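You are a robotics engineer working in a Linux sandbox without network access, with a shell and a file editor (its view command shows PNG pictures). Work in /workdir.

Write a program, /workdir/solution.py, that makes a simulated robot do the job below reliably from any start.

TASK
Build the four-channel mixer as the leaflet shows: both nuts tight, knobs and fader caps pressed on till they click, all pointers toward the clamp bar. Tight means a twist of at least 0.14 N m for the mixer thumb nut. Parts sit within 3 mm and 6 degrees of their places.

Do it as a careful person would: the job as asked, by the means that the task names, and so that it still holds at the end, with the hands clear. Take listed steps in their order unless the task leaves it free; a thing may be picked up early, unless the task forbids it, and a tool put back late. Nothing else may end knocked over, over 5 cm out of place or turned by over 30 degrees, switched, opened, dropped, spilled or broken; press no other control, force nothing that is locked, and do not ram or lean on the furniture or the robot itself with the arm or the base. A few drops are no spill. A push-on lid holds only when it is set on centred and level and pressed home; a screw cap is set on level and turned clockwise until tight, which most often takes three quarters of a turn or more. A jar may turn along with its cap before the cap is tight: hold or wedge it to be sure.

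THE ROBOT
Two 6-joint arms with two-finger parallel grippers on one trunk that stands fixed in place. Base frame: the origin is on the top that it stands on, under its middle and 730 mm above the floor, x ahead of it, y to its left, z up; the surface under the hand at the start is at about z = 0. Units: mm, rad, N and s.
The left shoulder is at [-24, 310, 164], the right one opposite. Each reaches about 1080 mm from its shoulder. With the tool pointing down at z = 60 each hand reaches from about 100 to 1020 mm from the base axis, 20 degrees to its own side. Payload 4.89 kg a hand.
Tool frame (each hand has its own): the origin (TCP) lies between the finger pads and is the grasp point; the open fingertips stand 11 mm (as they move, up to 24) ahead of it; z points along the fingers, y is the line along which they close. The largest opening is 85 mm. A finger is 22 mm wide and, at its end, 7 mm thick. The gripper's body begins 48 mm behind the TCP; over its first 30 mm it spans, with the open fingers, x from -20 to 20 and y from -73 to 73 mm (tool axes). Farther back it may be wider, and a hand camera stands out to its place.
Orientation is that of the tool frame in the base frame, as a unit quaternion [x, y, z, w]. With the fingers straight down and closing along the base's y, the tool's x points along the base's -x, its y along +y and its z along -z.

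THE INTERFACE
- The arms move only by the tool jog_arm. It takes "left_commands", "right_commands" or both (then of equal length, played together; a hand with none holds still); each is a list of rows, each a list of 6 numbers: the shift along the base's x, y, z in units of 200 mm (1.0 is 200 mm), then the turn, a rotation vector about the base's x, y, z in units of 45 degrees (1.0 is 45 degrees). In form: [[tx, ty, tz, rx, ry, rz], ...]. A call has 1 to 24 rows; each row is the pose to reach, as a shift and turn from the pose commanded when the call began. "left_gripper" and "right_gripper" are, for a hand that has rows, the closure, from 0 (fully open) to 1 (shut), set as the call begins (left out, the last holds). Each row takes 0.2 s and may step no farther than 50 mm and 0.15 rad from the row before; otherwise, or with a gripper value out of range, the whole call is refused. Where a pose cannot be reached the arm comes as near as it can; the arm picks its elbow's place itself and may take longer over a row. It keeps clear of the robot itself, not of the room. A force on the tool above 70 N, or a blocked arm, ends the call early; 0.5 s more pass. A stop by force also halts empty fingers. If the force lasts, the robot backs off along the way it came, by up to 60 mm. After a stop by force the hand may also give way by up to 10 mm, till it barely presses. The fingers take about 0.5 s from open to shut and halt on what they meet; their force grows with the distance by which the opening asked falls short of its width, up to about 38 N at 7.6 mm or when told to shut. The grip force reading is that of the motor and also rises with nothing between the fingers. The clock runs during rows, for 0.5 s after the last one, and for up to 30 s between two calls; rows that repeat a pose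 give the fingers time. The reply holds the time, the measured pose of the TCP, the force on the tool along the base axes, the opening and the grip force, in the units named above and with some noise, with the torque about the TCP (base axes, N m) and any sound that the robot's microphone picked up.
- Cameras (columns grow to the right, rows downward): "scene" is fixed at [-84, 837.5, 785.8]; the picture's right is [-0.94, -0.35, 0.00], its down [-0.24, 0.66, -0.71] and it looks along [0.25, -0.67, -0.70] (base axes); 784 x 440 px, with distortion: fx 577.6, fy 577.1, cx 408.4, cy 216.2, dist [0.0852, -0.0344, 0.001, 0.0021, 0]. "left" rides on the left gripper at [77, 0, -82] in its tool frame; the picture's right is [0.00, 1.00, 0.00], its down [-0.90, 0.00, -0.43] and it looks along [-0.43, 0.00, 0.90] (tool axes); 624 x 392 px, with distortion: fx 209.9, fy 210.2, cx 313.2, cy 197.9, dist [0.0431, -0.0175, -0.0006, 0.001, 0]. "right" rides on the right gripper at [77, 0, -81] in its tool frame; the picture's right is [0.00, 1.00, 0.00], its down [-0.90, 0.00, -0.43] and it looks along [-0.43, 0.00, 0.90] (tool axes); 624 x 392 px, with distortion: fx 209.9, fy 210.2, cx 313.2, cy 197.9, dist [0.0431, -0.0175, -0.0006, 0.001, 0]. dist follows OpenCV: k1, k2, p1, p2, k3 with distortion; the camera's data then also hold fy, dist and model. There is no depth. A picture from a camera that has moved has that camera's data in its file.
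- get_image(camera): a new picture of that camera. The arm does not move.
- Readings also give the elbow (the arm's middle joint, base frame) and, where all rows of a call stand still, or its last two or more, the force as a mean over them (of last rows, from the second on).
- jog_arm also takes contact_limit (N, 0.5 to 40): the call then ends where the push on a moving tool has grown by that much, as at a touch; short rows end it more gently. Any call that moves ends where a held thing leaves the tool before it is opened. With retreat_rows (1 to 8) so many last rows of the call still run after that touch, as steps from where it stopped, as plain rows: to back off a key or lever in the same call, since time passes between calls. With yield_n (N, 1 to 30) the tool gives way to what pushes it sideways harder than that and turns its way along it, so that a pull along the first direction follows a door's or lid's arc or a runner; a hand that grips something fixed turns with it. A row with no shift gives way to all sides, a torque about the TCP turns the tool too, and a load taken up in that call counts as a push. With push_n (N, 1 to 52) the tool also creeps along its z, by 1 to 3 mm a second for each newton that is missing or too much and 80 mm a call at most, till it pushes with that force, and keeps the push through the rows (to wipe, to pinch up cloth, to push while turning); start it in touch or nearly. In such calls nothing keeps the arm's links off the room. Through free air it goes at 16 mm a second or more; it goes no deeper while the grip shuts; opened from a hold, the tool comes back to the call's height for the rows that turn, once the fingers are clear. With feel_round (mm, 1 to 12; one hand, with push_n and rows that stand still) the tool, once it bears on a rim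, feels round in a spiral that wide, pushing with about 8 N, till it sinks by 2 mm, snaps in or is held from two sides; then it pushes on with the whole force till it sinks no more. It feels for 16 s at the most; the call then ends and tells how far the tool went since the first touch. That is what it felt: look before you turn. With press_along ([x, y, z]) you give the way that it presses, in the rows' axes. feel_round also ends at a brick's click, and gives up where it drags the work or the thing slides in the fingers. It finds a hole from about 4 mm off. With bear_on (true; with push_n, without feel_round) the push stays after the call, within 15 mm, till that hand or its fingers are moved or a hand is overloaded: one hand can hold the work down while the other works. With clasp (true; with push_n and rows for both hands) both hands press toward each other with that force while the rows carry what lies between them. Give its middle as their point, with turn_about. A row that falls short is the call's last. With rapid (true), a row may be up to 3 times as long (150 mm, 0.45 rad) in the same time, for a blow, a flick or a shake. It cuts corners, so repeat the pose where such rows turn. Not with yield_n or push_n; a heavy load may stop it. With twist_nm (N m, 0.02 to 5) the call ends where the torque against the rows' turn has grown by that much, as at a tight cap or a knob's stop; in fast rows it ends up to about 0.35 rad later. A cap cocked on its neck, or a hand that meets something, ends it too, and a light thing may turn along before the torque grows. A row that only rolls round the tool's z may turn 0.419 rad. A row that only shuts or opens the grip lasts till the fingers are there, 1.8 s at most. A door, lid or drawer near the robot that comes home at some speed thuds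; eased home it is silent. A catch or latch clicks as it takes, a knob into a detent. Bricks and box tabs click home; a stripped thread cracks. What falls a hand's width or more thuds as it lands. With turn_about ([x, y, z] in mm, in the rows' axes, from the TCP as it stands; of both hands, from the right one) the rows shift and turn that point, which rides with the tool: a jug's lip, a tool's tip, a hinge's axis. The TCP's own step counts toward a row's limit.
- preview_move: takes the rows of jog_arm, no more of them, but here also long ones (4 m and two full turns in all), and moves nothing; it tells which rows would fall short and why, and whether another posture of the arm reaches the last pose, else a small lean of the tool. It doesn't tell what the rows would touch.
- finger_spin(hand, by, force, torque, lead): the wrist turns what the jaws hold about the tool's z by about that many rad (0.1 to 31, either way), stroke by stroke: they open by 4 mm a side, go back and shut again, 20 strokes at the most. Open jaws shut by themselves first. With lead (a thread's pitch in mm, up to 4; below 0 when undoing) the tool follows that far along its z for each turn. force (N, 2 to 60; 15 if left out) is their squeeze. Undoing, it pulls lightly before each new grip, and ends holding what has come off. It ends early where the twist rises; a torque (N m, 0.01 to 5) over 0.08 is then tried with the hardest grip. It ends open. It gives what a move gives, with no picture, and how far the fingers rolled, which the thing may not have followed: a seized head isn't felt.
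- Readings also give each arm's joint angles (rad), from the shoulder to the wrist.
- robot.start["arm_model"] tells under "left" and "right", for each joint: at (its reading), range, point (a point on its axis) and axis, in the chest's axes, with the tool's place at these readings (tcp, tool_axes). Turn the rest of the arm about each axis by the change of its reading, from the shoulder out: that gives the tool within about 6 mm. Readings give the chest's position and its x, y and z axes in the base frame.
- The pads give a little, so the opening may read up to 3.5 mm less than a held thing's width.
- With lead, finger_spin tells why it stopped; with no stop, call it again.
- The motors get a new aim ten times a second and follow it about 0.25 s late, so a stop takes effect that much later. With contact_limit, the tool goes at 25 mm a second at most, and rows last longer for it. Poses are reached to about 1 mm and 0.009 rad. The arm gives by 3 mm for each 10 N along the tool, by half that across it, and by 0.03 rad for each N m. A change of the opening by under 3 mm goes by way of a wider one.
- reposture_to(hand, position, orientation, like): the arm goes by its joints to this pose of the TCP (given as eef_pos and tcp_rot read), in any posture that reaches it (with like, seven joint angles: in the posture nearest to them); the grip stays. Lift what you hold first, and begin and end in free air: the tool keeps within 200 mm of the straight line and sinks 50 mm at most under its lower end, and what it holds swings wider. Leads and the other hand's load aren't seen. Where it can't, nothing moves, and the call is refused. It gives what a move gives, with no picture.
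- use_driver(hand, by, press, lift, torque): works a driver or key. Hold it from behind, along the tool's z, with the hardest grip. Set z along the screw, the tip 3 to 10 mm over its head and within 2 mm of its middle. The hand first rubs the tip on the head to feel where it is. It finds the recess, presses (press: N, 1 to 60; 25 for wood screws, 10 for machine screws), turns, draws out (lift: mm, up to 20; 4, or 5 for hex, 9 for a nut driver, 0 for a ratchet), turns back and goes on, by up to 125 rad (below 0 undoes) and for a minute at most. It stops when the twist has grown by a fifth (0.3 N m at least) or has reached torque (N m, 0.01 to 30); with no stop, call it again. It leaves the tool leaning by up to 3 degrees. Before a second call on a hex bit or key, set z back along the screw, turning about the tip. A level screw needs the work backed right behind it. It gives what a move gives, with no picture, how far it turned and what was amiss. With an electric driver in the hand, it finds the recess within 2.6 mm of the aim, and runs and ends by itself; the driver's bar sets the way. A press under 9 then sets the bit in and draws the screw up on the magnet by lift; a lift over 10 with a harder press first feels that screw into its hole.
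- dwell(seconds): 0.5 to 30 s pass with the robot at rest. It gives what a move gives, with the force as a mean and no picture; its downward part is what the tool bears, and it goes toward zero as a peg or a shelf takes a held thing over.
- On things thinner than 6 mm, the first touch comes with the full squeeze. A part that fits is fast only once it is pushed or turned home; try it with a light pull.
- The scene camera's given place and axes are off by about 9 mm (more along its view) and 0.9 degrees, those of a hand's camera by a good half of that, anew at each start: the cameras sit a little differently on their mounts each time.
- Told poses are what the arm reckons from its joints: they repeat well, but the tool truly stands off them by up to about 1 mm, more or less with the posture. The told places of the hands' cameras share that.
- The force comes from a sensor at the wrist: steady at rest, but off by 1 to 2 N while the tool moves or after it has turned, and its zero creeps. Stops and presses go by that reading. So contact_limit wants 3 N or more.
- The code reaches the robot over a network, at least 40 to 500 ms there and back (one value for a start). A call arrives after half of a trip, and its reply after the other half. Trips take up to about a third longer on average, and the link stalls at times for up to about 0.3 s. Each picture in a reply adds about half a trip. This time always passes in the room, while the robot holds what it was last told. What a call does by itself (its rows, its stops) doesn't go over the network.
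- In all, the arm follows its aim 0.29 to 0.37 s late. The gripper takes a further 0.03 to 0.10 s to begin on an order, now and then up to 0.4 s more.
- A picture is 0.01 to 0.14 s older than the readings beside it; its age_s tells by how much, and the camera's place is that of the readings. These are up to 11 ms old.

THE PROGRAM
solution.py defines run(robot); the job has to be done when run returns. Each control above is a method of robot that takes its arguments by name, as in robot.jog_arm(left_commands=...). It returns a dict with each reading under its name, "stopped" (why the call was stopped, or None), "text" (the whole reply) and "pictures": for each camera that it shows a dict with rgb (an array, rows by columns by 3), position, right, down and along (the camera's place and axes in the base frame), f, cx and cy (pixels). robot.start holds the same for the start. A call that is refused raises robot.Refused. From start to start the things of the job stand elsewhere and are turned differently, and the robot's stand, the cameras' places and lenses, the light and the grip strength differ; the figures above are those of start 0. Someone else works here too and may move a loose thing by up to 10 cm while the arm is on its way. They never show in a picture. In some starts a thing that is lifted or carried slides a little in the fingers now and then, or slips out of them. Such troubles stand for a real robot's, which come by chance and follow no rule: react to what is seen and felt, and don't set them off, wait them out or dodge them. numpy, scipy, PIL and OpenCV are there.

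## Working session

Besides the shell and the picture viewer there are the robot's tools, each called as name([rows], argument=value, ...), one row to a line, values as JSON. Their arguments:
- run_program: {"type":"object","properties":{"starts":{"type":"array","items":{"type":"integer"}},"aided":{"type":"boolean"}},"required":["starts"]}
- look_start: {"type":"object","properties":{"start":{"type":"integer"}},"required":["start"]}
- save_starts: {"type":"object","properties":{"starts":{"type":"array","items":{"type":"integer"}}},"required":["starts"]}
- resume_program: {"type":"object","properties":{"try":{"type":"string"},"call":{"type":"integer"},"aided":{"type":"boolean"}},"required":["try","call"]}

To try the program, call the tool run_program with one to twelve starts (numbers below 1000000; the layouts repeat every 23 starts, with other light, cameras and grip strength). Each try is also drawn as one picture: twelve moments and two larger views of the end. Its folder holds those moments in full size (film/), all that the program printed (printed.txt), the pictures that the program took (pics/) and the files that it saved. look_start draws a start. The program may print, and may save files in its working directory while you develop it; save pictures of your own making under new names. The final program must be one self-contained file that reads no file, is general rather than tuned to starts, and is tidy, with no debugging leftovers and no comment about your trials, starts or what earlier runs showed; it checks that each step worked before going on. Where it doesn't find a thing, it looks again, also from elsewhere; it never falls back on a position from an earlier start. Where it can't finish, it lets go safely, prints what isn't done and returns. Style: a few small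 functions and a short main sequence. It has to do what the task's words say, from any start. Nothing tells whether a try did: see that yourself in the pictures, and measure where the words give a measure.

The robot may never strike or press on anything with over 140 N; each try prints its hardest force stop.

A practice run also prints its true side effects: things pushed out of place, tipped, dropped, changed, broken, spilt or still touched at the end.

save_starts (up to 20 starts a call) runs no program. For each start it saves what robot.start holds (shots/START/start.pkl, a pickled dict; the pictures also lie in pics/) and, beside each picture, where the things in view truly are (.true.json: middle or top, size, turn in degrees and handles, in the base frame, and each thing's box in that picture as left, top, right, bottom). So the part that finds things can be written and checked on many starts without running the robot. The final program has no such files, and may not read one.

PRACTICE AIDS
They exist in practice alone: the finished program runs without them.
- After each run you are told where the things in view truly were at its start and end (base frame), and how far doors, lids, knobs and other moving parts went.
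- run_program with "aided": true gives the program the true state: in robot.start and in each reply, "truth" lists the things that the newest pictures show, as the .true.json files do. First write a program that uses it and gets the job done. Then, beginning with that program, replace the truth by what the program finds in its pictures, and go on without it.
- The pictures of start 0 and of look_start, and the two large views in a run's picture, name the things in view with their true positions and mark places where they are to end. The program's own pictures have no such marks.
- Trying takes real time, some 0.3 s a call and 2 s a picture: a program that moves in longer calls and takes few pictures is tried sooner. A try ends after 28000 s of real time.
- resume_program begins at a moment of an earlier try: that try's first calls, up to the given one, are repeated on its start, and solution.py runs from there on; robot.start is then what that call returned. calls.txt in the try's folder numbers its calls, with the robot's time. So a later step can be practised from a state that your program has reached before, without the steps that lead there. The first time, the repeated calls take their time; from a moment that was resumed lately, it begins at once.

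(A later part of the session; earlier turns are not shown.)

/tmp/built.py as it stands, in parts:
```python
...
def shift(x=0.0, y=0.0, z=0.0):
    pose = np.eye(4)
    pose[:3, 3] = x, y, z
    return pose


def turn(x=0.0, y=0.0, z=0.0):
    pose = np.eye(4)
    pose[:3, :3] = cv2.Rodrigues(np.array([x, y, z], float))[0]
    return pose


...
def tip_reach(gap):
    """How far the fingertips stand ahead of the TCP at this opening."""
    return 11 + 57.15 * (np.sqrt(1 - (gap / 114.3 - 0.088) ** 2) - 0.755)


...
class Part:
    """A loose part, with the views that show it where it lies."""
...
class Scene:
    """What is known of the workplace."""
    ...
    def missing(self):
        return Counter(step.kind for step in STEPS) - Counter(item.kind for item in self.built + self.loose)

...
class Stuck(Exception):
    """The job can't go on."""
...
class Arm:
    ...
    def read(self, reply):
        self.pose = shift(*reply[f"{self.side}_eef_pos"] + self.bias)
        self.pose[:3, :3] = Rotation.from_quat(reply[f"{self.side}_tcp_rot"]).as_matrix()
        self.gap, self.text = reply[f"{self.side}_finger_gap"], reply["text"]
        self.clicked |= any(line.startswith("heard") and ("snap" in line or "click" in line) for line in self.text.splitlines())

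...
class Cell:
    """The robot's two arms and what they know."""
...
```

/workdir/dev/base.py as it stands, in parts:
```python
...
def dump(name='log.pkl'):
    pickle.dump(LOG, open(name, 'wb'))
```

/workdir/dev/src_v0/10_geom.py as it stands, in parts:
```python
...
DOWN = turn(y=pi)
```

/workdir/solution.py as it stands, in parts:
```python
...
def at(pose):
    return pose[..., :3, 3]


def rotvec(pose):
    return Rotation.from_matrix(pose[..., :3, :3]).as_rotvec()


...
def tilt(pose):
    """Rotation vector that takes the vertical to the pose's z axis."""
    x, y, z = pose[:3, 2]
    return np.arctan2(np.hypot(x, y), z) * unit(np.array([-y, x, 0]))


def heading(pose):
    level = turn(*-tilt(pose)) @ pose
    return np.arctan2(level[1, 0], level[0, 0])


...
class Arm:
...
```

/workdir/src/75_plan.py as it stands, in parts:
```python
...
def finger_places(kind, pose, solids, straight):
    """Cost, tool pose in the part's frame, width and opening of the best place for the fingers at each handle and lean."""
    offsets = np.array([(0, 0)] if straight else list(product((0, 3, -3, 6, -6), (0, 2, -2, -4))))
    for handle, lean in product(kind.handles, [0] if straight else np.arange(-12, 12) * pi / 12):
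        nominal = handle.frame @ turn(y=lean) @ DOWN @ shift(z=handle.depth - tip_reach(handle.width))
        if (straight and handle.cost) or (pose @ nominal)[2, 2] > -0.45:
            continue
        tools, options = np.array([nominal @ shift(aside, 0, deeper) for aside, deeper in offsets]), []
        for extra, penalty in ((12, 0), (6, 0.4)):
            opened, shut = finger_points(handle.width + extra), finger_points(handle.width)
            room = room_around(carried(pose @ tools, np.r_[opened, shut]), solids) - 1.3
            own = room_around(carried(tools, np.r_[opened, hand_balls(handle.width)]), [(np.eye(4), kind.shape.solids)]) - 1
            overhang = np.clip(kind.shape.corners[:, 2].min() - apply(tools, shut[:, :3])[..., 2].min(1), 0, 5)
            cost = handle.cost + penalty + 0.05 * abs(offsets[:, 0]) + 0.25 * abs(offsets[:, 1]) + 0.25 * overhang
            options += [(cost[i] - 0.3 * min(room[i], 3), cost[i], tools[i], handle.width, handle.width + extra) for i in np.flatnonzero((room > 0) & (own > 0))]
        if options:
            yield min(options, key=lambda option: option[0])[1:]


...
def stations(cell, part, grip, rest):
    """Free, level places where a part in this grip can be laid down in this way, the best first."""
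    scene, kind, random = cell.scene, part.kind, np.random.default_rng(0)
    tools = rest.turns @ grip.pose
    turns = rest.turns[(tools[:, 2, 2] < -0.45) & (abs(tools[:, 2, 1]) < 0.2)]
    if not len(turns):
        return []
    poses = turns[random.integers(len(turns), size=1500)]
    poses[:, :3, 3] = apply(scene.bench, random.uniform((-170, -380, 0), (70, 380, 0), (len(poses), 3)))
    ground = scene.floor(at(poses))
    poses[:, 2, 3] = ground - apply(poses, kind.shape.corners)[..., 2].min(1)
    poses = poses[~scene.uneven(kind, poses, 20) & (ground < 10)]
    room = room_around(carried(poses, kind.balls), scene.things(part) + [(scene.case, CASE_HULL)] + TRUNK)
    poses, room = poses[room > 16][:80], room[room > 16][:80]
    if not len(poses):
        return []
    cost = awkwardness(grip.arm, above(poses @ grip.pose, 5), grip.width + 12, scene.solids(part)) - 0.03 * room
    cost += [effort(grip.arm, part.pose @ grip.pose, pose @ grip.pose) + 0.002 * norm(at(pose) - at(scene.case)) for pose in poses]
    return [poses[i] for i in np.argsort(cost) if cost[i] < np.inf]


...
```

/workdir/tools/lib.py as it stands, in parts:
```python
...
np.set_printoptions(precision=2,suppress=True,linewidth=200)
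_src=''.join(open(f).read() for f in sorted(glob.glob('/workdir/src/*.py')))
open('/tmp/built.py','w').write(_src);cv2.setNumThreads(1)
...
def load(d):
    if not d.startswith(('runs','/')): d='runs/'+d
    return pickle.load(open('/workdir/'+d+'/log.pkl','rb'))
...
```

```bash
cd /workdir; python - <<'EOF'
import re
p='src/75_plan.py';s=open(p).read()
s=s.replace("""    for handle, lean in product(kind.handles, [0] if straight else np.arange(-12, 12) * pi / 12):
        nominal = handle.frame @ turn(y=lean) @ DOWN @ shift(z=handle.depth - tip_reach(handle.width))
""","""    leans = [(0, 0)] if straight else product(np.arange(-12, 12) * pi / 12, (0, 0.3, -0.3))
    for handle, (lean, skew) in product(kind.handles, leans):
        depth = handle.depth + abs(skew) * handle.width / 2 - tip_reach(handle.width)
        nominal = handle.frame @ turn(y=lean) @ turn(x=skew) @ DOWN @ shift(z=depth)
""")
s=s.replace("cost = handle.cost + penalty +","cost = handle.cost + penalty + 5 * abs(skew) +")
s=s.replace("(abs(tools[:, 2, 1]) < 0.2)","(abs(tools[:, 2, 1]) < 0.35)")
open(p,'w').write(s)
EOF
timeout 570 python tools/fake.py 3 -v;  cat /tmp/o1
```

```text
== 3
The mixer is built.
   red strip at [293. 330.  43.] tilt 0: left w37 c0.5 [ 0.04 -0.   -0.  ] -> place 0s
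   yellow strip at [462. -36.  34.] tilt 0: right w37 c3.0 [ 1.41  0.22 -0.33] -> [ 289.45 -142.87   54.3     0.07   -0.27   -0.29] 3s
   yellow strip at [ 293. -146.   43.] tilt 0: right w37 c0.4 [0.11 0.   0.  ] -> place 0s
   green strip at [208. 478.  34.] tilt 0: left w37 c1.1 [-0.26  0.13  0.51] -> [148.88 225.91  49.35  -1.32   0.51   0.13] 3s
   green strip at [147. 235.  34.] tilt 0: left w37 c0.7 [1.82 0.   0.  ] -> place 0s
   blue strip at [293. 262.  43.] tilt 0: left w37 c0.5 [-0.04 -0.   -0.  ] -> place 0s
   clamp bar at [ 144. -286.   11.] tilt 4: right w16 c2.1 [-0.22  0.17  0.97] -> [ 274.95 -251.18   30.24   -1.12    0.94    0.45] 2s
   clamp bar at [ 268. -236.   14.] tilt 0: right w16 c0.9 [-1.12 -0.   -0.  ] -> place 0s
   thumb nut at [ 362. -437.    7.] tilt 0: right w21.3 c0.7 [-1.4  0.  -0. ] -> place 0s
   thumb nut at [ 411. -149.    7.] tilt 0: right w21.3 c0.7 [-0. -0.  0.] -> place 0s
   red knob at [ 438. -208.    9.] tilt 0: right w15.2 c0.9 [ 0.85  0.   -0.  ] -> place 0s
   red knob at [ 322. -227.   18.] tilt 0: right w15.2 c0.6 [ 2.98 -0.    0.  ] -> place 0s
   yellow knob at [ 94. -92.   9.] tilt 0: right w15.2 c0.6 [ 2.76 -0.   -0.  ] -> place 0s
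   yellow knob at [ 475. -223.    9.] tilt 0: right w15.2 c1.2 [-0.17 -0.04 -0.26] -> [ 313.87 -160.51   39.62   -0.13   -0.03   -0.26] 3s
   yellow knob at [ 320. -161.   17.] tilt 0: right w15.2 c0.4 [0.65 0.   0.  ] -> place 0s
   green knob at [ 290. -406.    9.] tilt 0: right w15.2 c0.8 [ 0.09 -0.   -0.  ] -> place 0s
   green knob at [ 396. -348.   18.] tilt 0: right w15.2 c1.0 [ 0.54  0.   -0.  ] -> place 0s
   blue knob at [141. 114.   9.] tilt 0: right w15.2 c0.6 [ 2.82 -0.   -0.  ] -> place 0s
   blue knob at [ 173. -165.    9.] tilt 0: right w15.2 c0.8 [ 3.42  0.   -0.  ] -> place 0s
   fader cap at [ 262. -367.   16.] tilt 0: right w12 c1.3 [-0.04  0.01  0.26] -> [ 338.58 -176.34   39.74    0.     -0.      0.26] 1s
   fader cap at [ 338. -176.   16.] tilt 0: right w12 c0.4 [-0. -0. -0.] -> place 0s
   fader cap at [ 125. -234.    7.] tilt 0: right w20 c1.6 [-1.46 -0.26 -0.03] -> [ 274.28 -157.49   39.44   -1.07   -0.23   -0.13] 1s
   fader cap at [ 274. -158.   16.] tilt 0: right w12 c0.5 [ 0.5  0.  -0. ] -> place 0s
   fader cap at [ 436. -263.    7.] tilt 0: right w12 c0.7 [-0.75  0.   -0.  ] -> place 0s
   fader cap at [ 472. -134.    7.] tilt 0: right w20 c1.7 [ 0.41  0.11 -0.24] -> [ 315.62 -163.08   39.51    0.06    0.02   -0.26] 1s
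   fader cap at [ 316. -163.   16.] tilt 0: right w12 c0.5 [ 1.63 -0.    0.  ] -> place 0s
   sim 677 calls 348 pics 88 cpu 24
0 t 4 43 [ 0.9 -0.5] 0.16  
```

```bash
cd /workdir; timeout 575 python tools/fake.py 0 1 2 $(seq 4 22) 2>&1 | grep -v "^The mixer" | cut -c1-170 > /tmp/f1; grep -E "==|NO|Stopped|Error|sim|FAIL|slow|File" /tmp/f1;  cat /tmp/o1
```

```text
== 0
   sim 700 calls 368 pics 98 cpu 33
== 1
Stopped: no hand can get at the fader cap. Not done: fader cap.
   fader cap at [ 502. -447.   12.] tilt 59: NOPLAN 1s
   sim 645 calls 334 pics 87 cpu 25
== 2
   sim 673 calls 347 pics 90 cpu 21
== 4
   sim 669 calls 346 pics 90 cpu 27
== 5
   sim 713 calls 378 pics 98 cpu 33
== 6
Stopped: no loose thumb nut is in sight. Not done: thumb nut, red knob, red knob, yellow knob, yellow knob, green knob, green knob, blue knob, blue knob, fader cap, fader
   NOGO right [ 330.  -467.9  250.     0.    -0.    -0. ] -> [ 330.  -557.9  190.     2.3    0.     0.2] m=[-99.] find 0s
   sim 350 calls 168 pics 70 cpu 9
== 7
   sim 651 calls 335 pics 86 cpu 21
== 8
   NOGO right [ 280.9 -319.6   75.     2.1    0.5    0.2] -> [156.7  16.1  46.1   0.8  -0.8   0.7] m=[22.03] set_down 1s
   sim 696 calls 360 pics 98 cpu 44
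== 9
   sim 701 calls 362 pics 94 cpu 26
== 10
Stopped: the green strip won't go to its place. Not done: green strip, blue strip, clamp bar, thumb nut, thumb nut, red knob, red knob, yellow knob, yellow knob, green kn
   NOGO left [292.   50.8 106.9  -3.1   0.    0. ] -> [259.  488.2  87.9  -1.1   0.   -0. ] m=[12.12] fetch 2s
   FETCHFAIL green strip
   NOGO left [292.   50.8 106.9  -3.1   0.    0. ] -> [259.  488.2  87.9   2.    0.   -0. ] m=[12.12] fetch 2s
   NOGO left [292.   50.8 106.9  -3.1   0.    0. ] -> [259.  488.2  87.9  -1.1   0.   -0. ] m=[12.12] fetch 1s
   sim 79 calls 45 pics 23 cpu 26
== 11
Stopped: no hand can get at the clamp bar. Not done: clamp bar, thumb nut, thumb nut, red knob, red knob, yellow knob, yellow knob, green knob, green knob, blue knob, blu
   clamp bar at [ 454. -148.    5.] tilt 0: NOPLAN 1s
   sim 107 calls 64 pics 29 cpu 3
== 12
   sim 654 calls 342 pics 88 cpu 18
== 13
   sim 689 calls 371 pics 94 cpu 27
== 14
   sim 651 calls 334 pics 88 cpu 22
== 15
Stopped: the green strip won't go to its place. Not done: green strip, blue strip, clamp bar, thumb nut, thumb nut, red knob, red knob, yellow knob, yellow knob, green kn
   NOGO left [292.9  50.2 106.9   0.   -0.    0. ] -> [265.5 452.9  95.3  -1.3  -0.1   0. ] m=[7.77] fetch 1s
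   FETCHFAIL green strip
   NOGO left [292.9  50.2 106.9   0.   -0.    0. ] -> [265.5 452.9  95.3   1.8  -0.1   0. ] m=[7.77] fetch 2s
   NOGO left [292.9  50.2 106.9   0.   -0.    0. ] -> [265.5 452.9  95.3   1.8  -0.1   0. ] m=[7.77] fetch 1s
   sim 75 calls 44 pics 23 cpu 19
== 16
Stopped: no hand can get at the clamp bar. Not done: clamp bar, thumb nut, thumb nut, red knob, red knob, yellow knob, yellow knob, green knob, green knob, blue knob, blu
   clamp bar at [ 447. -369.    5.] tilt 0: NOPLAN 1s
   sim 149 calls 89 pics 37 cpu 9
== 17
   sim 688 calls 352 pics 94 cpu 30
== 18
   sim 676 calls 350 pics 92 cpu 30
== 19
Stopped: no hand can get at the fader cap. Not done: fader cap.
   fader cap at [ 269. -379.    6.] tilt 90: NOPLAN 0s
   sim 617 calls 305 pics 81 cpu 21
== 20
   sim 631 calls 316 pics 82 cpu 14
== 21
Stopped: no hand can get at the clamp bar. Not done: clamp bar, thumb nut, thumb nut, red knob, red knob, yellow knob, yellow knob, green knob, green knob, blue knob, blu
   clamp bar at [ 181. -199.    5.] tilt 0: NOPLAN 1s
   sim 106 calls 64 pics 29 cpu 3
== 22
   sim 740 calls 398 pics 102 cpu 36
0 t 4 43 [ 0.9 -0.5] 0.16  
1 t 4 52 [-0.  -0.2] 0.08 ['fader cap'] 
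2 t 4 22 [0.5 0.5] 0.16  
3 t 4 21 [-0.4 -0.7] 0.07  
4 t 4 45 [-0.4 -0.2] -0.03  
    clamp bar 0.74 [-0.3  0.3 -0.6 -0.1  7.2  0. ]
5 t 4 47 [-0.1 -0.8] 0.03  
6 t 3 48 [-0.9 -0.1] 0.12 ['thumb nut'] 
    clamp bar 0.54 [ 0.5 -2.2  4.9  0.4  7.6  0. ]
    ? fader cap 0.43 [  67. -256.    7.]
7 t 4 18 [-0.1 -0.2] 0.03  
8 t 4 46 [0.2 0.8] 0.06  
    ? fader cap 0.43 [ 502. -365.    8.]
9 t 3 41 [1.  0.5] -0.02  
10 t 2 45 [-0.8  0.4] -0.09  
11 t 4 27 [ 0.1 -0.6] 0.02  
12 t 3 44 [-0.8 -0.5] 0.08  
```

```bash
cd /workdir; ls runs/011_start0/pics | head -5; python - <<'EOF'
import pickle
L=pickle.load(open('/workdir/runs/011_start0/log.pkl','rb'))
print(L[1][2]['truth'][:3]); print(L[1][2]['text'][:300]); print(L[1][2]['taken']); print(L[1][3]['text'])
EOF
```

```text
138_right.json
138_right.png
140_right.json
140_right.png
143_right.json
[{'name': 'red channel strip', 'centre': [293.0, 89.0, 46.0], 'size': [37.0, 134.0, 52.0], 'yaw': -90.0, 'tilt': 0, 'foot_top_z': [20.0, 72.0]}, {'name': 'yellow channel strip', 'centre': [293.0, 51.0, 46.0], 'size': [37.0, 134.0, 52.0], 'yaw': -90.0, 'tilt': 0, 'foot_top_z': [20.0, 72.0]}, {'name': 'green channel strip', 'centre': [293.0, 13.0, 46.0], 'size': [37.0, 134.0, 52.0], 'yaw': -90.0, 'tilt': 0, 'foot_top_z': [20.0, 72.0]}]
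taken

clock: 159.5
left_eef_pos: [299.3, 250.2, 140.1]
left_tcp_rot: [0.001, 1.0, -0.003, 0.005]
left_force: [-0.3, 0.1, -0.2]
left_torque: [-0.04, -0.03, -0.01]
left_finger_gap: 16.1
left_grasp_force: 0.1
left_joint angles: [0.14, -0.494, 0.0, 2.477, 1.995, 1.567, 0.136]
left_elbow: [-140.1, 441.0, 537.9]
right_eef_pos: [316.9, -358.8, 71.2]
right_tcp_rot: [-0.002, 1.0, -0.001, 0.002]
right_force: [-2.4, 5.0, 0.4]
right_torque: [-0.75, -0.34, -0.04]
right_finger_gap: 40.0
right_grasp_force: 0.1
right_joint angles: [-0.298, -0.461, 0.0, 2.665, 2.206, 1.571, -0.3]
right_elbow: [-118.9, -357.8, 545.1]
right joints allow a turn about the tool's z of: [3.316, -2.618]
chest position: [0.0, -0.1, 163.8]
chest axes: [[1.0, 0.0, 0.0], [0.0, 1.0, 0.0], [0.0, 0.0, 1.0]]
```

```bash
cd /workdir; cat > dev/logwrap.py <<'EOF'


# ================================================================ dev logging
import pickle, time, traceback, base64, sys
np.set_printoptions(precision=2, suppress=True, linewidth=200)
_F = open('log.txt', 'w'); _PICS = {}; _STATES = {}; _S = dict(n=0, clock=0, truth=[], cell=None)
_KINDS = {s.kind.name: s.kind for s in STEPS}
def _log(*a): print(*a, file=_F, flush=True)
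def _pp(P): return '[%.1f %.1f %.1f y%.0f t%.0f]' % (*at(P), np.degrees(heading(P)), np.degrees(norm(tilt(P))))
def _tp(P): return '[%.1f %.1f %.1f y%.0f t%.0f]' % (*at(P), np.degrees(heading(P @ DOWN)), np.degrees(norm(tilt(P @ DOWN))))
def _err(kind, P):
    tr = [t for t in _S['truth'] if 'tilt' in t and t['name'].replace(' mixer', '').replace(' channel', '').replace('mixer ', '') == kind.name]
    if not tr: return ''
    c = at(P @ shift(z=-8 if 'strip' in kind.name else 0)); t = min(tr, key=lambda t: norm(c - t['centre'])); e = c - t['centre']
    if norm(e) > 25: return 'E(far)'
    per = 360 / len(kind.twins); dy = 0 if t['tilt'] > 30 else (np.degrees(heading(P)) - t['yaw'] - 90 + per / 2) % per - per / 2
    return 'E(%.1f %.1f %.1f y%.1f T%.0f)' % (*e, dy, t['tilt'])
def _state(cell):
    sc = cell.scene
    return dict(n=_S['n'], case=sc.case, bench=sc.bench, built=len(sc.built), loose=[(p.kind.name, p.pose, p.score, p.studied, [getattr(v, 'n', 0) for v in p.views]) for p in sc.loose],
                arms=[{k: (v.name if k == 'load' and v else v) for k, v in vars(a).items() if k not in ('robot', 'scene', 'other')} for a in cell.arms])
class _Proxy:
    def __init__(s, robot): s.r, s.start, s.Refused = robot, robot.start, robot.Refused
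    def __getattr__(s, name):
        def call(**a):
            who = '>'.join(f.name for f in traceback.extract_stack()[:-1] if f.name in _WHO)
            r = getattr(s.r, name)(**a); _S['n'] += 1
            if name == 'get_image':
                _S['truth'] = r.get('truth', []); _S['pic'] = r['pictures'][a['camera']]
                _log(_S['n'], 'PIC', a['camera'], who); return r
            side = a.get('hand') or ('left' if 'left_commands' in a else 'right'); _S['clock'] = r['clock']
            P = shift(*r[side + '_eef_pos']); P[:3, :3] = Rotation.from_quat(r[side + '_tcp_rot']).as_matrix()
            extra = ' | '.join(l for l in r['text'].split('\n') if l and not l.startswith(('left_', 'right_', 'chest', 'clock', 'left joints', 'right joints')))
            opts = ' '.join('%s=%s' % (k, len(v) if k.endswith('commands') else round(85 * (1 - v), 1) if k.endswith('gripper') else v) for k, v in a.items() if k != 'rapid').replace(side + '_', '').replace('commands', 'n').replace('gripper', 'g')
            _log(_S['n'], '%.0fs' % r['clock'], side[0], who, opts, _tp(P), 'gap', r[side + '_finger_gap'], 'F', r[side + '_force'], 'Tz', r[side + '_torque'][2], extra[:330])
            return r
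        return call
_WHO = {k for k, v in globals().items() if callable(v) and getattr(v, '__module__', None) == __name__ and not k.startswith('_')} - {'run', 'do_step', 'build_in'} | {'go'}
def _hook(owner, name, after, before=None):
    if (name not in owner) if isinstance(owner, dict) else not hasattr(owner, name): return
    old = owner[name] if isinstance(owner, dict) else getattr(owner, name)
    def new(*a, **k):
        if before: before(*a)
        t = time.process_time(); r = old(*a, **k); t = time.process_time() - t
        try: msg = after(r, *a)
        except Exception: msg = 'LOGERR ' + traceback.format_exc()[-200:]
        if msg is not None: _log('   #', name, msg, '(%.0fs cpu)' % t if t > 3 else '')
        return r
    if isinstance(owner, dict): owner[name] = new
    else: setattr(owner, name, new)
def _look(v, arm):
    v.n = _S['n']; _PICS[v.n] = dict(side=arm.side, gap=arm.gap, pic={k: x for k, x in _S['pic'].items() if k != 'rgb'}, truth=_S['truth'], state=_state(_S['cell']))
def _part(p): return p and '%s %s s%.2f %s' % (p.kind.name, _pp(p.pose), p.score, _err(p.kind, p.pose))
def _case(sc):
    t = [t for t in _S['truth'] if 'case' in t['name']]
    return '%.1f %.1f %.2f' % (*at(sc.case)[:2], np.degrees(heading(sc.case))) + (' true %s %s' % (t[0].get('centre', t[0].get('top'))[:2], t[0].get('yaw')) if t else '')
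def _begin(cell, step):
    _STATES[len(cell.scene.built)] = _state(cell); _log('=== STEP', len(cell.scene.built), step.kind.name, 'call', _S['n'], 't', _S['clock']); _dump()
def _dump(): pickle.dump((_PICS, _STATES), open('dev.pkl', 'wb'))
_G = globals()
_hook(Arm, 'look', _look)
_hook(Arm, 'route', lambda r, arm, goal, gap: None if r else 'NONE %s -> %s' % (_tp(arm.aim), _tp(goal)))
_hook(Cell, '__init__', lambda r, cell, robot: _S.update(cell=cell))
_hook(Scene, 'admit', lambda r, sc, p: _part(p) if p in sc.loose else None)
_hook(Scene, 'review', lambda r, sc, v, p: '%s -> %s missing %s' % (_part(p), bool(r), [k.name for k in sc.missing().elements()]))
_hook(Scene, 'follow_case', lambda r, sc, *a: '%s %s' % (r, _case(sc)))
_hook(_G, 'survey', lambda r, cell: 'missing %s' % [k.name for k in cell.scene.missing().elements()])
_hook(_G, 'plan', lambda m, cell, p, step: _part(p) + (' NOPLAN' if not m else ' %s w%s o%s c%.1f %s -> %s' % (m.grip.arm.side, m.grip.width, m.grip.opening, m.grip.cost, _tp(p.pose @ m.grip.pose), 'place' if m.station is None else _pp(m.station))))
_hook(_G, 'fetch', lambda r, *a: 'OK' if r else 'FAILED')
_hook(_G, 'measure_hold', lambda r, arm, v, *a: '%s %s %s %s %s' % (r, at(arm.hold), np.degrees(rotvec(arm.hold @ inv(_S['hold']))).round(1), _pp(v.tool @ arm.hold), _err(arm.load, v.tool @ arm.hold)), lambda arm, *a: _S.update(hold=arm.hold))
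_hook(_G, 'line_up', lambda r, *a: 'FAILED' if r is None else _tp(r))
for _k in ('lay_in', 'press_on', 'screw_on', 'build_in'): _hook(_G, _k, lambda r, *a: 'OK' if r else 'FAILED')
_hook(_G, 'sits_right', lambda r, sc, step, *a: '%s %s' % ('OK' if r else 'FAILED', _err(step.kind, sc.case @ step.place)))
_hook(_G, 'do_step', lambda *a: None, _begin)
_run = run
RESUME = None
def _restore(cell, robot):
    st = pickle.loads(base64.b64decode(RESUME)); _S['n'] = st['n']; _S['cell'] = cell
    sc = cell.scene = Scene(); cell.failures = []; sc.case, sc.bench = st['case'], st['bench']; sc.built = list(STEPS[:st['built']])
    for name, pose, score, studied, _ in st['loose']:
        sc.loose.append(Part(_KINDS[name], pose, [], score)); sc.loose[-1].studied = studied
    cell.arms = []
    for d in st['arms']:
        a = Arm.__new__(Arm); vars(a).update(d); a.robot, a.scene = robot, sc; cell.arms.append(a)
    cell.arms[0].other, cell.arms[1].other = cell.arms[::-1]
LAST = 99
def run(robot):
    if RESUME:
        Cell.__init__ = _restore; _G['find_case'] = _G['survey'] = lambda cell: None
    inner = do_step
    def step_(cell, step):
        if len(cell.scene.built) >= LAST: raise Stuck('dev stop')
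        if not any(step is s for s in cell.scene.built): inner(cell, step)
    _G['do_step'] = step_
    try: _run(_Proxy(robot))
    except Exception: _log(traceback.format_exc()); print(traceback.format_exc()[-600:])
    _dump(); print('calls', _S['n'], 'clock', _S['clock'], 'cpu', round(time.process_time()))
EOF
cat > tools/mk.py <<'EOF'
"""mk.py [clean] [resume RUN STEP] [last N] [extra FILE]"""
import sys,glob,pickle,base64
a=sys.argv[1:];s=''.join(open(f).read() for f in sorted(glob.glob('/workdir/src/*.py')))
if 'clean' not in a:
    w=open('/workdir/dev/logwrap.py').read()
    if 'resume' in a:
        i=a.index('resume');st=pickle.load(open(f'/workdir/runs/{a[i+1]}/dev.pkl','rb'))[1][int(a[i+2])];print('call',st['n'])
        w=w.replace('RESUME = None','RESUME = %r'%base64.b64encode(pickle.dumps(st)))
    if 'last' in a: w=w.replace('LAST = 99','LAST = '+a[a.index('last')+1])
    s+=w
    if 'extra' in a: s+=open(a[a.index('extra')+1]).read()
open('/workdir/solution.py','w').write(s);compile(s,'s','exec');print(len(s.splitlines()),'lines')
EOF
python tools/mk.py last 8; cat /tmp/o1 | tail -n +18
```

```text
1362 lines
13 t 4 26 [-0.4  1.1] 0.05  
```

run_program(starts=[3,12,7,20], aided=true)

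```text
start 3: the program ran to its end; ended at 243 s after 152 calls; force stops 0; side effects: none; picture: runs/015_start3/film.png
truly, at the start (base frame, mm): red channel strip middle [293.0, 331.0, 35.0], turned -88.0 degrees; yellow channel strip middle [462.0, -36.0, 26.0], turned 173.0 degrees; green channel strip middle [208.0, 479.0, 26.0], turned 75.0 degrees; blue channel strip middle [293.0, 263.0, 35.0], turned -92.0 degrees; clamp bar middle [144.0, -285.0, 11.0], turned 168.0 degrees; mixer thumb nut middle [362.0, -436.0, 7.0], turned -176.0 degrees; mixer thumb nut middle [411.0, -149.0, 7.0], turned -16.0 degrees; red mixer knob middle [438.0, -208.0, 9.0], turned 160.0 degrees; red mixer knob middle [322.0, -227.0, 18.0], turned -121.0 degrees; yellow mixer knob middle [475.0, -223.0, 9.0], turned -32.0 degrees; yellow mixer knob middle [95.0, -91.0, 9.0], turned -89.0 degrees; green mixer knob middle [395.0, -348.0, 18.0], turned 98.0 degrees; green mixer knob middle [289.0, -405.0, 9.0], turned 72.0 degrees; blue mixer knob middle [174.0, -164.0, 9.0], turned 125.0 degrees; blue mixer knob middle [141.0, 114.0, 9.0], turned -129.0 degrees; fader cap middle [125.0, -233.0, 7.0], turned -82.0 degrees
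truly, at the end (base frame, mm): red channel strip middle [293.0, 89.0, 46.0], turned -90.0 degrees; yellow channel strip middle [293.0, 51.0, 46.0], turned -90.0 degrees; green channel strip middle [147.0, 237.0, 26.0], turned 14.0 degrees; blue channel strip middle [293.0, 263.0, 35.0], turned -92.0 degrees; clamp bar middle [144.0, -285.0, 11.0], turned 168.0 degrees; mixer thumb nut middle [362.0, -436.0, 7.0], turned -176.0 degrees; mixer thumb nut middle [411.0, -149.0, 7.0], turned -16.0 degrees; red mixer knob middle [438.0, -208.0, 9.0], turned 160.0 degrees; red mixer knob middle [322.0, -227.0, 18.0], turned -121.0 degrees; yellow mixer knob middle [475.0, -223.0, 9.0], turned -32.0 degrees; green mixer knob middle [395.0, -348.0, 18.0], turned 98.0 degrees; green mixer knob middle [289.0, -405.0, 9.0], turned 72.0 degrees; blue mixer knob middle [174.0, -164.0, 9.0], turned 125.0 degrees; blue mixer knob middle [141.0, 114.0, 9.0], turned -129.0 degrees; fader cap middle [125.0, -233.0, 7.0], turned -82.0 degrees; fader cap middle [262.0, -367.0, 16.0], turned -92.0 degrees
Stopped: the green strip won't go to its place. Not done: green strip, blue strip, clamp bar, thumb nut, thumb nut, red knob, red knob, yellow knob, yellow knob, green knob, green knob, blue knob, blue knob, fader cap, fader cap, fader cap, fader cap.
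Traceback (most recent call last):
  File "solution.py", line 1360, in run
    try: _run(_Proxy(robot))
         ~~~~^^^^^^^^^^^^^^^
  File "solution.py", line 1265, in run
    arm.go(arm.home)
    ~~~~~~^^^^^^^^^^
  File "solution.py", line 809, in go
    raise Stuck(f"the {self.other.side} arm can't make way")
<run_path>.Stuck: the left arm can't make way

calls 152 clock 242.7 cpu 56

start 12: the program ran to its end; ended at 1123 s after 527 calls; force stops 0; side effects: none; picture: runs/015_start12/film.png
truly, at the start (base frame, mm): red channel strip middle [293.0, 331.0, 35.0], turned -88.0 degrees; yellow channel strip middle [293.0, 195.0, 35.0], turned -91.0 degrees; green channel strip middle [331.0, 528.0, 26.0], turned 145.0 degrees; blue channel strip middle [178.0, 267.0, 33.0], turned -82.0 degrees; clamp bar middle [217.0, -230.0, 14.0], turned -90.0 degrees; mixer thumb nut middle [388.0, -234.0, 16.0], turned -178.0 degrees; mixer thumb nut middle [444.0, -102.0, 7.0], turned -109.0 degrees; red mixer knob middle [471.0, -265.0, 9.0], turned 149.0 degrees; red mixer knob middle [431.0, -212.0, 9.0], turned -57.0 degrees; yellow mixer knob middle [108.0, 64.0, 9.0], turned -92.0 degrees; yellow mixer knob middle [477.0, -308.0, 9.0], turned -174.0 degrees; green mixer knob middle [452.0, -21.0, 9.0], turned 37.0 degrees; green mixer knob middle [490.0, -52.0, 9.0], turned -43.0 degrees; blue mixer knob middle [441.0, -351.0, 9.0], turned -50.0 degrees; blue mixer knob middle [132.0, -181.0, 9.0], turned 113.0 degrees; fader cap middle [428.0, -423.0, 7.0], turned -14.0 degrees
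truly, at the end (base frame, mm): red channel strip middle [293.0, 89.0, 46.0], turned -91.0 degrees; yellow channel strip middle [293.0, 51.0, 46.0], turned -90.0 degrees; green channel strip middle [293.0, 13.0, 46.0], turned -90.0 degrees; blue channel strip middle [293.0, -25.0, 46.0], turned -90.0 degrees; clamp bar middle [353.0, 32.0, 59.0], turned -90.0 degrees; mixer thumb nut middle [352.0, -65.0, 73.0], turned -60.0 degrees; mixer thumb nut middle [314.0, -164.0, 16.0], turned -59.0 degrees; red mixer knob middle [471.0, -265.0, 9.0], turned 149.0 degrees; red mixer knob middle [431.0, -212.0, 9.0], turned -57.0 degrees; yellow mixer knob middle [108.0, 64.0, 9.0], turned -92.0 degrees; yellow mixer knob middle [477.0, -308.0, 9.0], turned -174.0 degrees; green mixer knob middle [452.0, -21.0, 9.0], turned 37.0 degrees; green mixer knob middle [490.0, -52.0, 9.0], turned -43.0 degrees; blue mixer knob middle [441.0, -351.0, 9.0], turned -50.0 degrees; blue mixer knob middle [132.0, -181.0, 9.0], turned 113.0 degrees; fader cap middle [428.0, -423.0, 7.0], turned -14.0 degrees
Stopped: the thumb nut won't go to its place. Not done: thumb nut, thumb nut, red knob, red knob, yellow knob, yellow knob, green knob, green knob, blue knob, blue knob, fader cap, fader cap, fader cap, fader cap.
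calls 527 clock 1122.9 cpu 131

start 7: the program ran to its end; ended at 842 s after 296 calls; force stops 0; side effects: none; picture: runs/015_start7/film.png
truly, at the start (base frame, mm): red channel strip middle [293.0, 331.0, 35.0], turned -88.0 degrees; yellow channel strip middle [144.0, 206.0, 26.0], turned 160.0 degrees; green channel strip middle [325.0, 468.0, 31.0], turned -20.0 degrees; blue channel strip middle [293.0, 263.0, 35.0], turned -92.0 degrees; clamp bar middle [223.0, -392.0, 12.0], turned 85.0 degrees; mixer thumb nut middle [447.0, -266.0, 7.0], turned -97.0 degrees; mixer thumb nut middle [484.0, -95.0, 7.0], turned -6.0 degrees; red mixer knob middle [406.0, -148.0, 9.0], turned -179.0 degrees; red mixer knob middle [353.0, -398.0, 9.0], turned 91.0 degrees; yellow mixer knob middle [486.0, -348.0, 9.0], turned 115.0 degrees; yellow mixer knob middle [354.0, -272.0, 18.0], turned -5.0 degrees; green mixer knob middle [147.0, -136.0, 9.0], turned -30.0 degrees; green mixer knob middle [113.0, -22.0, 9.0], turned 78.0 degrees; blue mixer knob middle [434.0, -74.0, 9.0], turned -102.0 degrees; blue mixer knob middle [317.0, -318.0, 18.0], turned 79.0 degrees; fader cap middle [270.0, -419.0, 7.0], turned 31.0 degrees
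truly, at the end (base frame, mm): red channel strip middle [292.0, 89.0, 46.0], turned -90.0 degrees; yellow channel strip middle [292.0, 51.0, 46.0], turned -90.0 degrees; green channel strip middle [292.0, 13.0, 46.0], turned -90.0 degrees; blue channel strip middle [292.0, -25.0, 46.0], turned -90.0 degrees; clamp bar middle [351.0, 32.0, 59.0], turned 90.0 degrees; mixer thumb nut middle [352.0, -64.0, 71.0], turned -127.0 degrees; mixer thumb nut middle [352.0, 128.0, 71.0], turned 157.0 degrees; red mixer knob middle [406.0, -148.0, 9.0], turned -179.0 degrees; red mixer knob middle [324.0, 89.0, 63.0], turned -91.0 degrees; yellow mixer knob middle [486.0, -348.0, 9.0], turned 115.0 degrees; yellow mixer knob middle [354.0, -272.0, 18.0], turned -5.0 degrees; green mixer knob middle [147.0, -136.0, 9.0], turned -30.0 degrees; green mixer knob middle [113.0, -22.0, 9.0], turned 78.0 degrees; blue mixer knob middle [434.0, -74.0, 9.0], turned -102.0 degrees; blue mixer knob middle [317.0, -318.0, 18.0], turned 79.0 degrees; fader cap middle [270.0, -419.0, 7.0], turned 31.0 degrees
Stopped: dev stop. Not done: red knob, yellow knob, yellow knob, green knob, green knob, blue knob, blue knob, fader cap, fader cap, fader cap, fader cap.
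calls 296 clock 841.7 cpu 55

start 20: the program ran to its end; ended at 145 s after 81 calls; force stops 0; side effects: none; picture: runs/015_start20/film.png
truly, at the start (base frame, mm): red channel strip middle [293.0, 331.0, 35.0], turned -88.0 degrees; yellow channel strip middle [293.0, 195.0, 35.0], turned -91.0 degrees; green channel strip middle [247.0, 409.0, 35.0], turned -76.0 degrees; blue channel strip middle [293.0, 263.0, 35.0], turned -92.0 degrees; clamp bar middle [131.0, -100.0, 5.0], turned 93.0 degrees; mixer thumb nut middle [249.0, -192.0, 16.0], turned 92.0 degrees; mixer thumb nut middle [458.0, -89.0, 7.0], turned -93.0 degrees; red mixer knob middle [172.0, -193.0, 9.0], turned 70.0 degrees; red mixer knob middle [338.0, -424.0, 9.0], turned 100.0 degrees; yellow mixer knob middle [407.0, 34.0, 9.0], turned -49.0 degrees; green mixer knob middle [327.0, -267.0, 18.0], turned -117.0 degrees; green mixer knob middle [181.0, -118.0, 9.0], turned -129.0 degrees; blue mixer knob middle [443.0, -358.0, 9.0], turned 41.0 degrees; blue mixer knob middle [322.0, -319.0, 18.0], turned -72.0 degrees; fader cap middle [286.0, -215.0, 16.0], turned 159.0 degrees; fader cap middle [325.0, -468.0, 7.0], turned 86.0 degrees
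truly, at the end (base frame, mm): red channel strip middle [293.0, 89.0, 46.0], turned -90.0 degrees; yellow channel strip middle [293.0, 51.0, 46.0], turned -90.0 degrees; green channel strip middle [247.0, 409.0, 35.0], turned -76.0 degrees; blue channel strip middle [293.0, 263.0, 35.0], turned -92.0 degrees; clamp bar middle [131.0, -100.0, 5.0], turned 93.0 degrees; mixer thumb nut middle [249.0, -192.0, 16.0], turned 92.0 degrees; mixer thumb nut middle [458.0, -89.0, 7.0], turned -93.0 degrees; red mixer knob middle [172.0, -193.0, 9.0], turned 70.0 degrees; red mixer knob middle [338.0, -424.0, 9.0], turned 100.0 degrees; yellow mixer knob middle [126.0, -307.0, 9.0], turned -161.0 degrees; yellow mixer knob middle [407.0, 34.0, 9.0], turned -49.0 degrees; green mixer knob middle [327.0, -267.0, 18.0], turned -117.0 degrees; green mixer knob middle [181.0, -118.0, 9.0], turned -129.0 degrees; blue mixer knob middle [443.0, -358.0, 9.0], turned 41.0 degrees; blue mixer knob middle [322.0, -319.0, 18.0], turned -72.0 degrees; fader cap middle [286.0, -215.0, 16.0], turned 159.0 degrees
Stopped: the green strip won't go to its place. Not done: green strip, blue strip, clamp bar, thumb nut, thumb nut, red knob, red knob, yellow knob, yellow knob, green knob, green knob, blue knob, blue knob, fader cap, fader cap, fader cap, fader cap.
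calls 81 clock 145.0 cpu 56
```

```bash
cd /workdir; tail -n +18 /tmp/o1; grep -v admit runs/015_start7/log.txt | awk '/STEP 0/{f=1} f' | cut -c1-260 | head -120
```

```text
13 t 4 26 [-0.4  1.1] 0.05  
14 t 4 41 [0.7 0.7] 0.04  
15 t 3 19 [-0.7  0.4] -0.06  
16 t 3 16 [-0.7 -0.6] 0.14  
17 t 3 45 [ 0.3 -0.2] 0.13  
    thumb nut 0.48 [-0.3 -0.6 -1.   0.   0.  11. ]
    thumb nut 0.41 [ 0.1 -0.2 -0.2  0.  90.  90. ]
18 t 3 19 [0.7 0.4] 0.12  
19 t 5 21 [-0.1 -0.4] 0.04  
20 t 4 15 [-0.5  0.2] 0.01  
21 t 4 52 [1.  0.5] -0.16  
22 t 5 57 [-1.   0.5] 0.02  
=== STEP 0 red strip call 39 t 55.3
   # plan red strip [293.2 331.6 43.0 y2 t0] s0.71 E(0.2 0.6 0.0 y0.1 T0) left w37 o49 c0.5 [293.2 331.6 60.9 y2 t0] -> place 
40 77s l fetch>go g=49.0 n=5 [292.7 330.5 97.0 y2 t0] gap 49.1 F [-0.2, 0.0, 0.5] Tz 0.01 
41 PIC left fetch
   # review red strip [293.2 331.6 43.0 y2 t0] s0.71 E(0.2 0.6 0.0 y0.1 T0) -> True missing [] 
42 80s l fetch n=1 [292.9 331.5 82.6 y2 t0] gap 49.1 F [0.2, -0.4, 0.1] Tz 0.0 
43 81s l fetch contact_limit=8 n=2 [293.2 331.7 61.4 y2 t0] gap 49.1 F [-0.1, -0.1, 0.1] Tz 0.01 
44 84s l fetch g=0.0 n=1 [293.2 331.6 61.6 y2 t0] gap 36.8 F [-0.5, -0.2, 3.1] Tz 0.0 
45 85s l fetch n=2 [292.7 331.5 96.5 y2 t0] gap 36.8 F [0.3, 0.2, -1.6] Tz -0.03 
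   # fetch OK 
46 88s l line_up>go n=11 [293.4 90.1 114.8 y0 t0] gap 36.8 F [-0.1, 0.0, -1.1] Tz 0.01 
47 PIC left line_up
   # measure_hold True [-0.06  0.11 18.39] [-0.  -0.  -0.2] [294.1 90.6 96.5 y0 t0] E(1.0 0.6 0.5 y0.3 T0) 
   # follow_case True 293.9 32.8 0.10 
48 90s l line_up n=1 [293.5 88.9 108.5 y-0 t0] gap 36.8 F [-0.1, 0.3, -0.9] Tz 0.0 
   # line_up [293.7 89.7 72.4 y-0 t0] 
49 92s l lay_in>lower contact_limit=4 n=2 [293.4 88.9 100.3 y-0 t0] gap 36.8 F [-0.3, 0.0, -1.8] Tz -0.01 stopped in row 1 (left hand): the force on the tool changed by as much as was asked; the commanded pose now lies on the row's line, as far along as the to
50 100s l lay_in>lower push_n=10 feel_round=4 n=2 [292.6 88.7 76.3 y-1 t1] gap 37.2 F [0.1, 0.6, 0.5] Tz 0.08 the left tool went since the first touch: [-0.8, -0.5, -0.2] | stopped in row 2 (left hand): it sank and bears again, or is held from two sides; the c
   # lay_in OK 
51 102s l let_go g=43.2 n=2 [292.6 88.8 76.3 y-1 t1] gap 43.7 F [-0.1, -0.3, -0.6] Tz -0.01 
52 103s l let_go n=2 [292.5 88.7 112.2 y-1 t1] gap 43.7 F [-0.1, 0.3, -0.5] Tz -0.03 
53 PIC left 
   # follow_case True 293.8 32.4 0.09 
   # sits_right OK E(0.7 0.4 0.0 y0.1 T0) 
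   # build_in OK 
=== STEP 1 yellow strip call 53 t 103.3
   # plan yellow strip [144.0 206.5 34.0 y-110 t0] s0.75 E(-0.0 0.5 -0.0 y0.5 T0) left w37 o49 c0.7 [144.0 206.5 51.9 y-110 t0] -> place 
54 107s l fetch>go g=49.0 n=9 [143.2 206.5 88.0 y-110 t0] gap 49.6 F [1.5, 2.7, -5.0] Tz -0.06 
55 PIC left fetch
   # review yellow strip [144.0 206.5 34.0 y-110 t0] s0.75 E(-0.0 0.5 -0.0 y0.5 T0) -> True missing [] 
56 109s l fetch n=1 [143.2 206.3 73.3 y-110 t0] gap 49.6 F [1.9, 2.2, -4.9] Tz -0.06 
57 111s l fetch contact_limit=8 n=2 [143.6 206.4 51.5 y-110 t0] gap 49.6 F [-0.3, 0.2, 0.2] Tz 0.0 
58 113s l fetch g=0.0 n=1 [143.6 206.4 51.3 y-110 t0] gap 36.8 F [-0.4, 0.6, -0.2] Tz -0.01 
59 114s l fetch n=2 [143.2 206.3 87.4 y-110 t0] gap 36.8 F [0.0, 0.4, -1.8] Tz -0.02 
   # fetch OK 
60 119s l line_up>go n=19 [293.5 51.5 114.5 y-0 t0] gap 36.8 F [-2.7, -2.2, 4.1] Tz 0.06 
61 PIC left line_up
   # measure_hold True [-0.21  0.05 17.76] [-0.  -0.  -0.2] [294.0 52.0 96.9 y0 t0] E(1.0 1.1 -0.1 y0.0 T0) 
   # follow_case True 293.8 32.5 -0.06 
62 121s l line_up n=1 [293.1 50.7 108.2 y-0 t0] gap 36.8 F [-2.5, -2.4, 4.0] Tz 0.06 
   # line_up [293.7 51.5 71.8 y-0 t0] 
63 123s l lay_in>lower contact_limit=4 n=2 [292.9 51.0 76.8 y-0 t0] gap 36.8 F [-0.4, -0.2, 0.8] Tz -0.01 stopped in row 2 (left hand): the force on the tool changed by as much as was asked; the commanded pose now lies on the row's line, as far along as the to
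   # lay_in OK 
64 125s l let_go g=42.8 n=2 [292.9 51.0 76.8 y-0 t0] gap 43.3 F [0.2, 0.0, -0.6] Tz -0.02 
65 126s l let_go n=2 [293.0 51.1 112.3 y-0 t0] gap 43.7 F [0.6, -0.2, -0.9] Tz -0.04 
66 PIC left 
   # follow_case True 294.0 32.8 -0.06 
   # sits_right OK E(1.0 0.8 0.0 y-0.1 T0) 
   # build_in OK 
=== STEP 2 green strip call 66 t 126.4
   # plan green strip [324.6 469.0 40.6 y70 t6] s0.69 E(-0.5 0.1 1.7 y-0.4 T6) left w37 o49 c0.9 [324.6 471.0 58.4 y70 t6] -> place 
67 130s l fetch>go g=49.0 n=11 [324.1 471.0 94.4 y69 t6] gap 49.6 F [-1.9, -2.2, 2.7] Tz 0.07 
68 PIC left fetch
   # review green strip [324.6 469.0 40.6 y70 t6] s0.69 E(-0.5 0.1 1.7 y-0.4 T6) -> True missing [] 
69 133s l fetch n=1 [324.0 470.3 79.7 y70 t7] gap 49.6 F [-1.3, -2.3, 3.0] Tz 0.05 
70 134s l fetch contact_limit=8 n=2 [324.1 470.3 57.9 y70 t7] gap 49.6 F [-0.1, -0.1, 0.1] Tz 0.0 
71 136s l fetch g=0.0 n=1 [324.0 470.4 58.0 y70 t7] gap 36.8 F [-0.3, 0.0, 0.3] Tz 0.0 
72 138s l fetch n=2 [323.9 470.4 93.3 y70 t7] gap 36.8 F [-0.1, -0.4, -0.9] Tz -0.02 
   # fetch OK 
73 142s l line_up>go n=15 [293.1 14.0 114.3 y-0 t0] gap 36.8 F [0.8, 2.2, -4.0] Tz -0.04 
74 PIC left line_up
   # measure_hold True [-0.8   0.16 18.91] [-0.   0.   0.1] [294.5 14.2 95.7 y-0 t0] E(0.5 1.1 0.7 y-0.1 T0) 
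   # follow_case True 293.7 32.7 -0.06 
75 144s l line_up n=1 [292.4 12.8 108.7 y-0 t0] gap 36.8 F [1.7, 2.2, -4.0] Tz -0.05 
   # line_up [292.9 13.5 72.9 y0 t0] 
76 146s l lay_in>lower contact_limit=4 n=2 [292.7 12.9 76.7 y0 t0] gap 36.8 F [-0.1, -0.1, 1.1] Tz 0.02 stopped in row 2 (left hand): the force on the tool changed by as much as was asked; the commanded pose now lies on the row's line, as far along as the tool
   # lay_in OK 
77 148s l let_go g=42.8 n=2 [292.7 12.9 76.8 y0 t0] gap 43.3 F [0.1, -0.2, -0.1] Tz -0.01 
78 149s l let_go n=2 [292.4 13.0 112.8 y0 t0] gap 43.7 F [0.1, 0.2, -1.1] Tz -0.03 
79 PIC left 
   # follow_case True 293.9 32.9 0.01 
   # sits_right OK E(0.9 0.9 -0.0 y0.0 T0) 
   # build_in OK 
=== STEP 3 blue strip call 79 t 149.4
   # plan blue strip [293.1 263.6 43.0 y-2 t0] s0.72 E(0.1 0.6 0.0 y-0.0 T0) left w37 o49 c0.5 [293.1 263.6 60.9 y-2 t0] -> place 
80 152s l fetch>go g=49.0 n=6 [292.2 262.7 96.8 y-2 t0] gap 49.6 F [0.2, -0.4, 0.0] Tz -0.02 
81 PIC left fetch
   # review blue strip [293.1 263.6 43.0 y-2 t0] s0.72 E(0.1 0.6 0.0 y-0.0 T0) -> True missing [] 
82 155s l fetch n=1 [292.6 264.0 83.0 y-2 t0] gap 49.6 F [0.2, 0.7, -0.1] Tz 0.0 
83 156s l fetch contact_limit=8 n=2 [292.6 263.9 61.1 y-2 t0] gap 49.6 F [0.0, 0.4, 0.0] Tz 0.0 
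84 158s l fetch g=0.0 n=1 [292.6 263.9 60.9 y-2 t0] gap 36.8 F [-0.3, 0.0, 0.3] Tz -0.01 
85 160s l fetch n=2 [292.8 263.8 96.6 y-2 t0] gap 36.8 F [-0.4, 0.1, -1.3] Tz -0.03 
   # fetch OK 
86 164s l line_up>go n=13 [293.4 -24.0 114.7 y-0 t0] gap 36.8 F [-0.3, -0.1, -0.9] Tz -0.01 
87 PIC left line_up
   # measure_hold True [-0.61  0.13 17.84] [-0.  -0.   0.1] [294.4 -23.8 96.8 y-0 t0] E(1.4 0.2 -0.2 y-0.2 T0) 
   # follow_case True 293.7 33.1 0.05 
88 166s l line_up n=1 [292.5 -24.3 107.8 y0 t0] gap 36.8 F [-0.2, -0.3, -1.2] Tz 0.0 
   # line_up [293.1 -24.1 71.8 y0 t0] 
89 168s l lay_in>lower contact_limit=4 n=2 [292.6 -24.2 76.7 y0 t0] gap 36.8 F [-0.6, 0.1, 0.7] Tz 0.0 stopped in row 2 (left hand): the force on the tool changed by as much as was asked; the commanded pose now lies on the row's line, as far along as the tool 
   # lay_in OK 
90 170s l let_go g=42.8 n=2 [292.6 -24.2 76.7 y0 t0] gap 43.3 F [0.1, 0.2, -0.1] Tz 0.0 
91 171s l let_go n=2 [292.1 -24.2 112.2 y0 t0] gap 43.7 F [-0.3, -0.3, -0.3] Tz -0.03 
92 PIC left 
   # follow_case True 294.0 33.3 0.20 
   # sits_right OK E(1.2 1.3 -0.0 y0.2 T0) 
   # build_in OK 
=== STEP 4 clamp bar call 92 t 170.8
   # plan clamp bar [223.5 -392.2 13.8 y-5 t6] s0.63 E(0.5 -0.2 1.8 y0.5 T4) right w16 o28 c1.4 [225.5 -387.9 36.5 y87 t26] -> [295.0 -172.0 14.1 y71 t0] 
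93 176s l fetch>go>go g=0.0 n=10 [329.7 431.8 250.5 y0 t0] gap 0.0 F [0.1, 0.1, 0.2] Tz -0.02 
94 179s r fetch>go g=28.0 n=7 [225.0 -388.2 72.7 y86 t26] gap 27.9 F [0.8, -0.1, 4.1] Tz 0.04 
95 PIC right fetch
   # review clamp bar [223.5 -392.2 13.8 y-5 t6] s0.63 E(0.5 -0.2 1.8 y0.5 T4) -> True missing [] 
96 181s r fetch n=1 [226.4 -388.2 56.2 y88 t27] gap 27.9 F [0.1, 0.1, 4.0] Tz 0.1 
97 182s r fetch contact_limit=8 n=2 [226.1 -388.2 51.2 y87 t27] gap 27.9 F [0.2, 0.1, 0.5] Tz 0.0 right hand out of reach, approached as far as the arm can: row 1 (row 1: the arm would meet the robot's body; short by 6.0 mm and 0.0 rad)
98 183s r fetch>let_go g=28.0 n=2 [226.1 -388.2 51.2 y87 t27] gap 27.9 F [0.4, 0.2, 0.1] Tz -0.01 
99 184s r fetch>let_go n=2 [225.9 -388.1 86.8 y87 t27] gap 27.9 F [-0.2, -0.2, -0.9] Tz -0.02 
   # fetch FAILED 
   # plan clamp bar [223.3 -392.9 11.8 y-4 t7] s0.69 E(0.3 -0.9 -0.2 y0.5 T4) right w16 o28 c1.5 [226.1 -388.7 34.4 y-93 t27] -> [295.0 -172.0 14.1 y71 t0] 
100 190s r fetch>go g=28.0 n=14 [225.7 -389.7 70.5 y-93 t27] gap 27.9 F [-0.4, -0.5, -6.5] Tz -0.16 
101 PIC right fetch
   # review clamp bar [223.3 -392.9 11.8 y-4 t7] s0.69 E(0.3 -0.9 -0.2 y0.5 T4) -> True missing [] 
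102 192s r fetch n=1 [226.6 -390.6 58.3 y-92 t28] gap 27.9 F [-0.2, -0.9, -6.5] Tz -0.18 
103 194s r fetch contact_limit=8 n=2 [227.2 -390.6 36.1 y-92 t28] gap 27.9 F [-0.2, -0.3, 0.1] Tz 0.01 
104 195s r fetch g=0.0 n=1 [227.3 -390.6 36.5 y-92 t28] gap 16.4 F [0.7, -1.1, 1.8] Tz -0.05 
105 197s r fetch n=2 [226.3 -390.5 72.5 y-92 t28] gap 16.4 F [0.3, -0.3, -1.7] Tz -0.03 
   # fetch OK 
106 201s r set_down>go n=18 [288.2 -170.9 61.2 y-19 t30] gap 16.4 F [0.3, 0.2, 0.2] Tz 0.01 
107 PIC right set_down
   # measure_hold True [ 7.46 -0.22 24.47] [ 0.   0.  -1.4] [293.6 -172.2 35.8 y73 t1] E(2.6 -0.2 -1.2 y-0.2 T5) 
```

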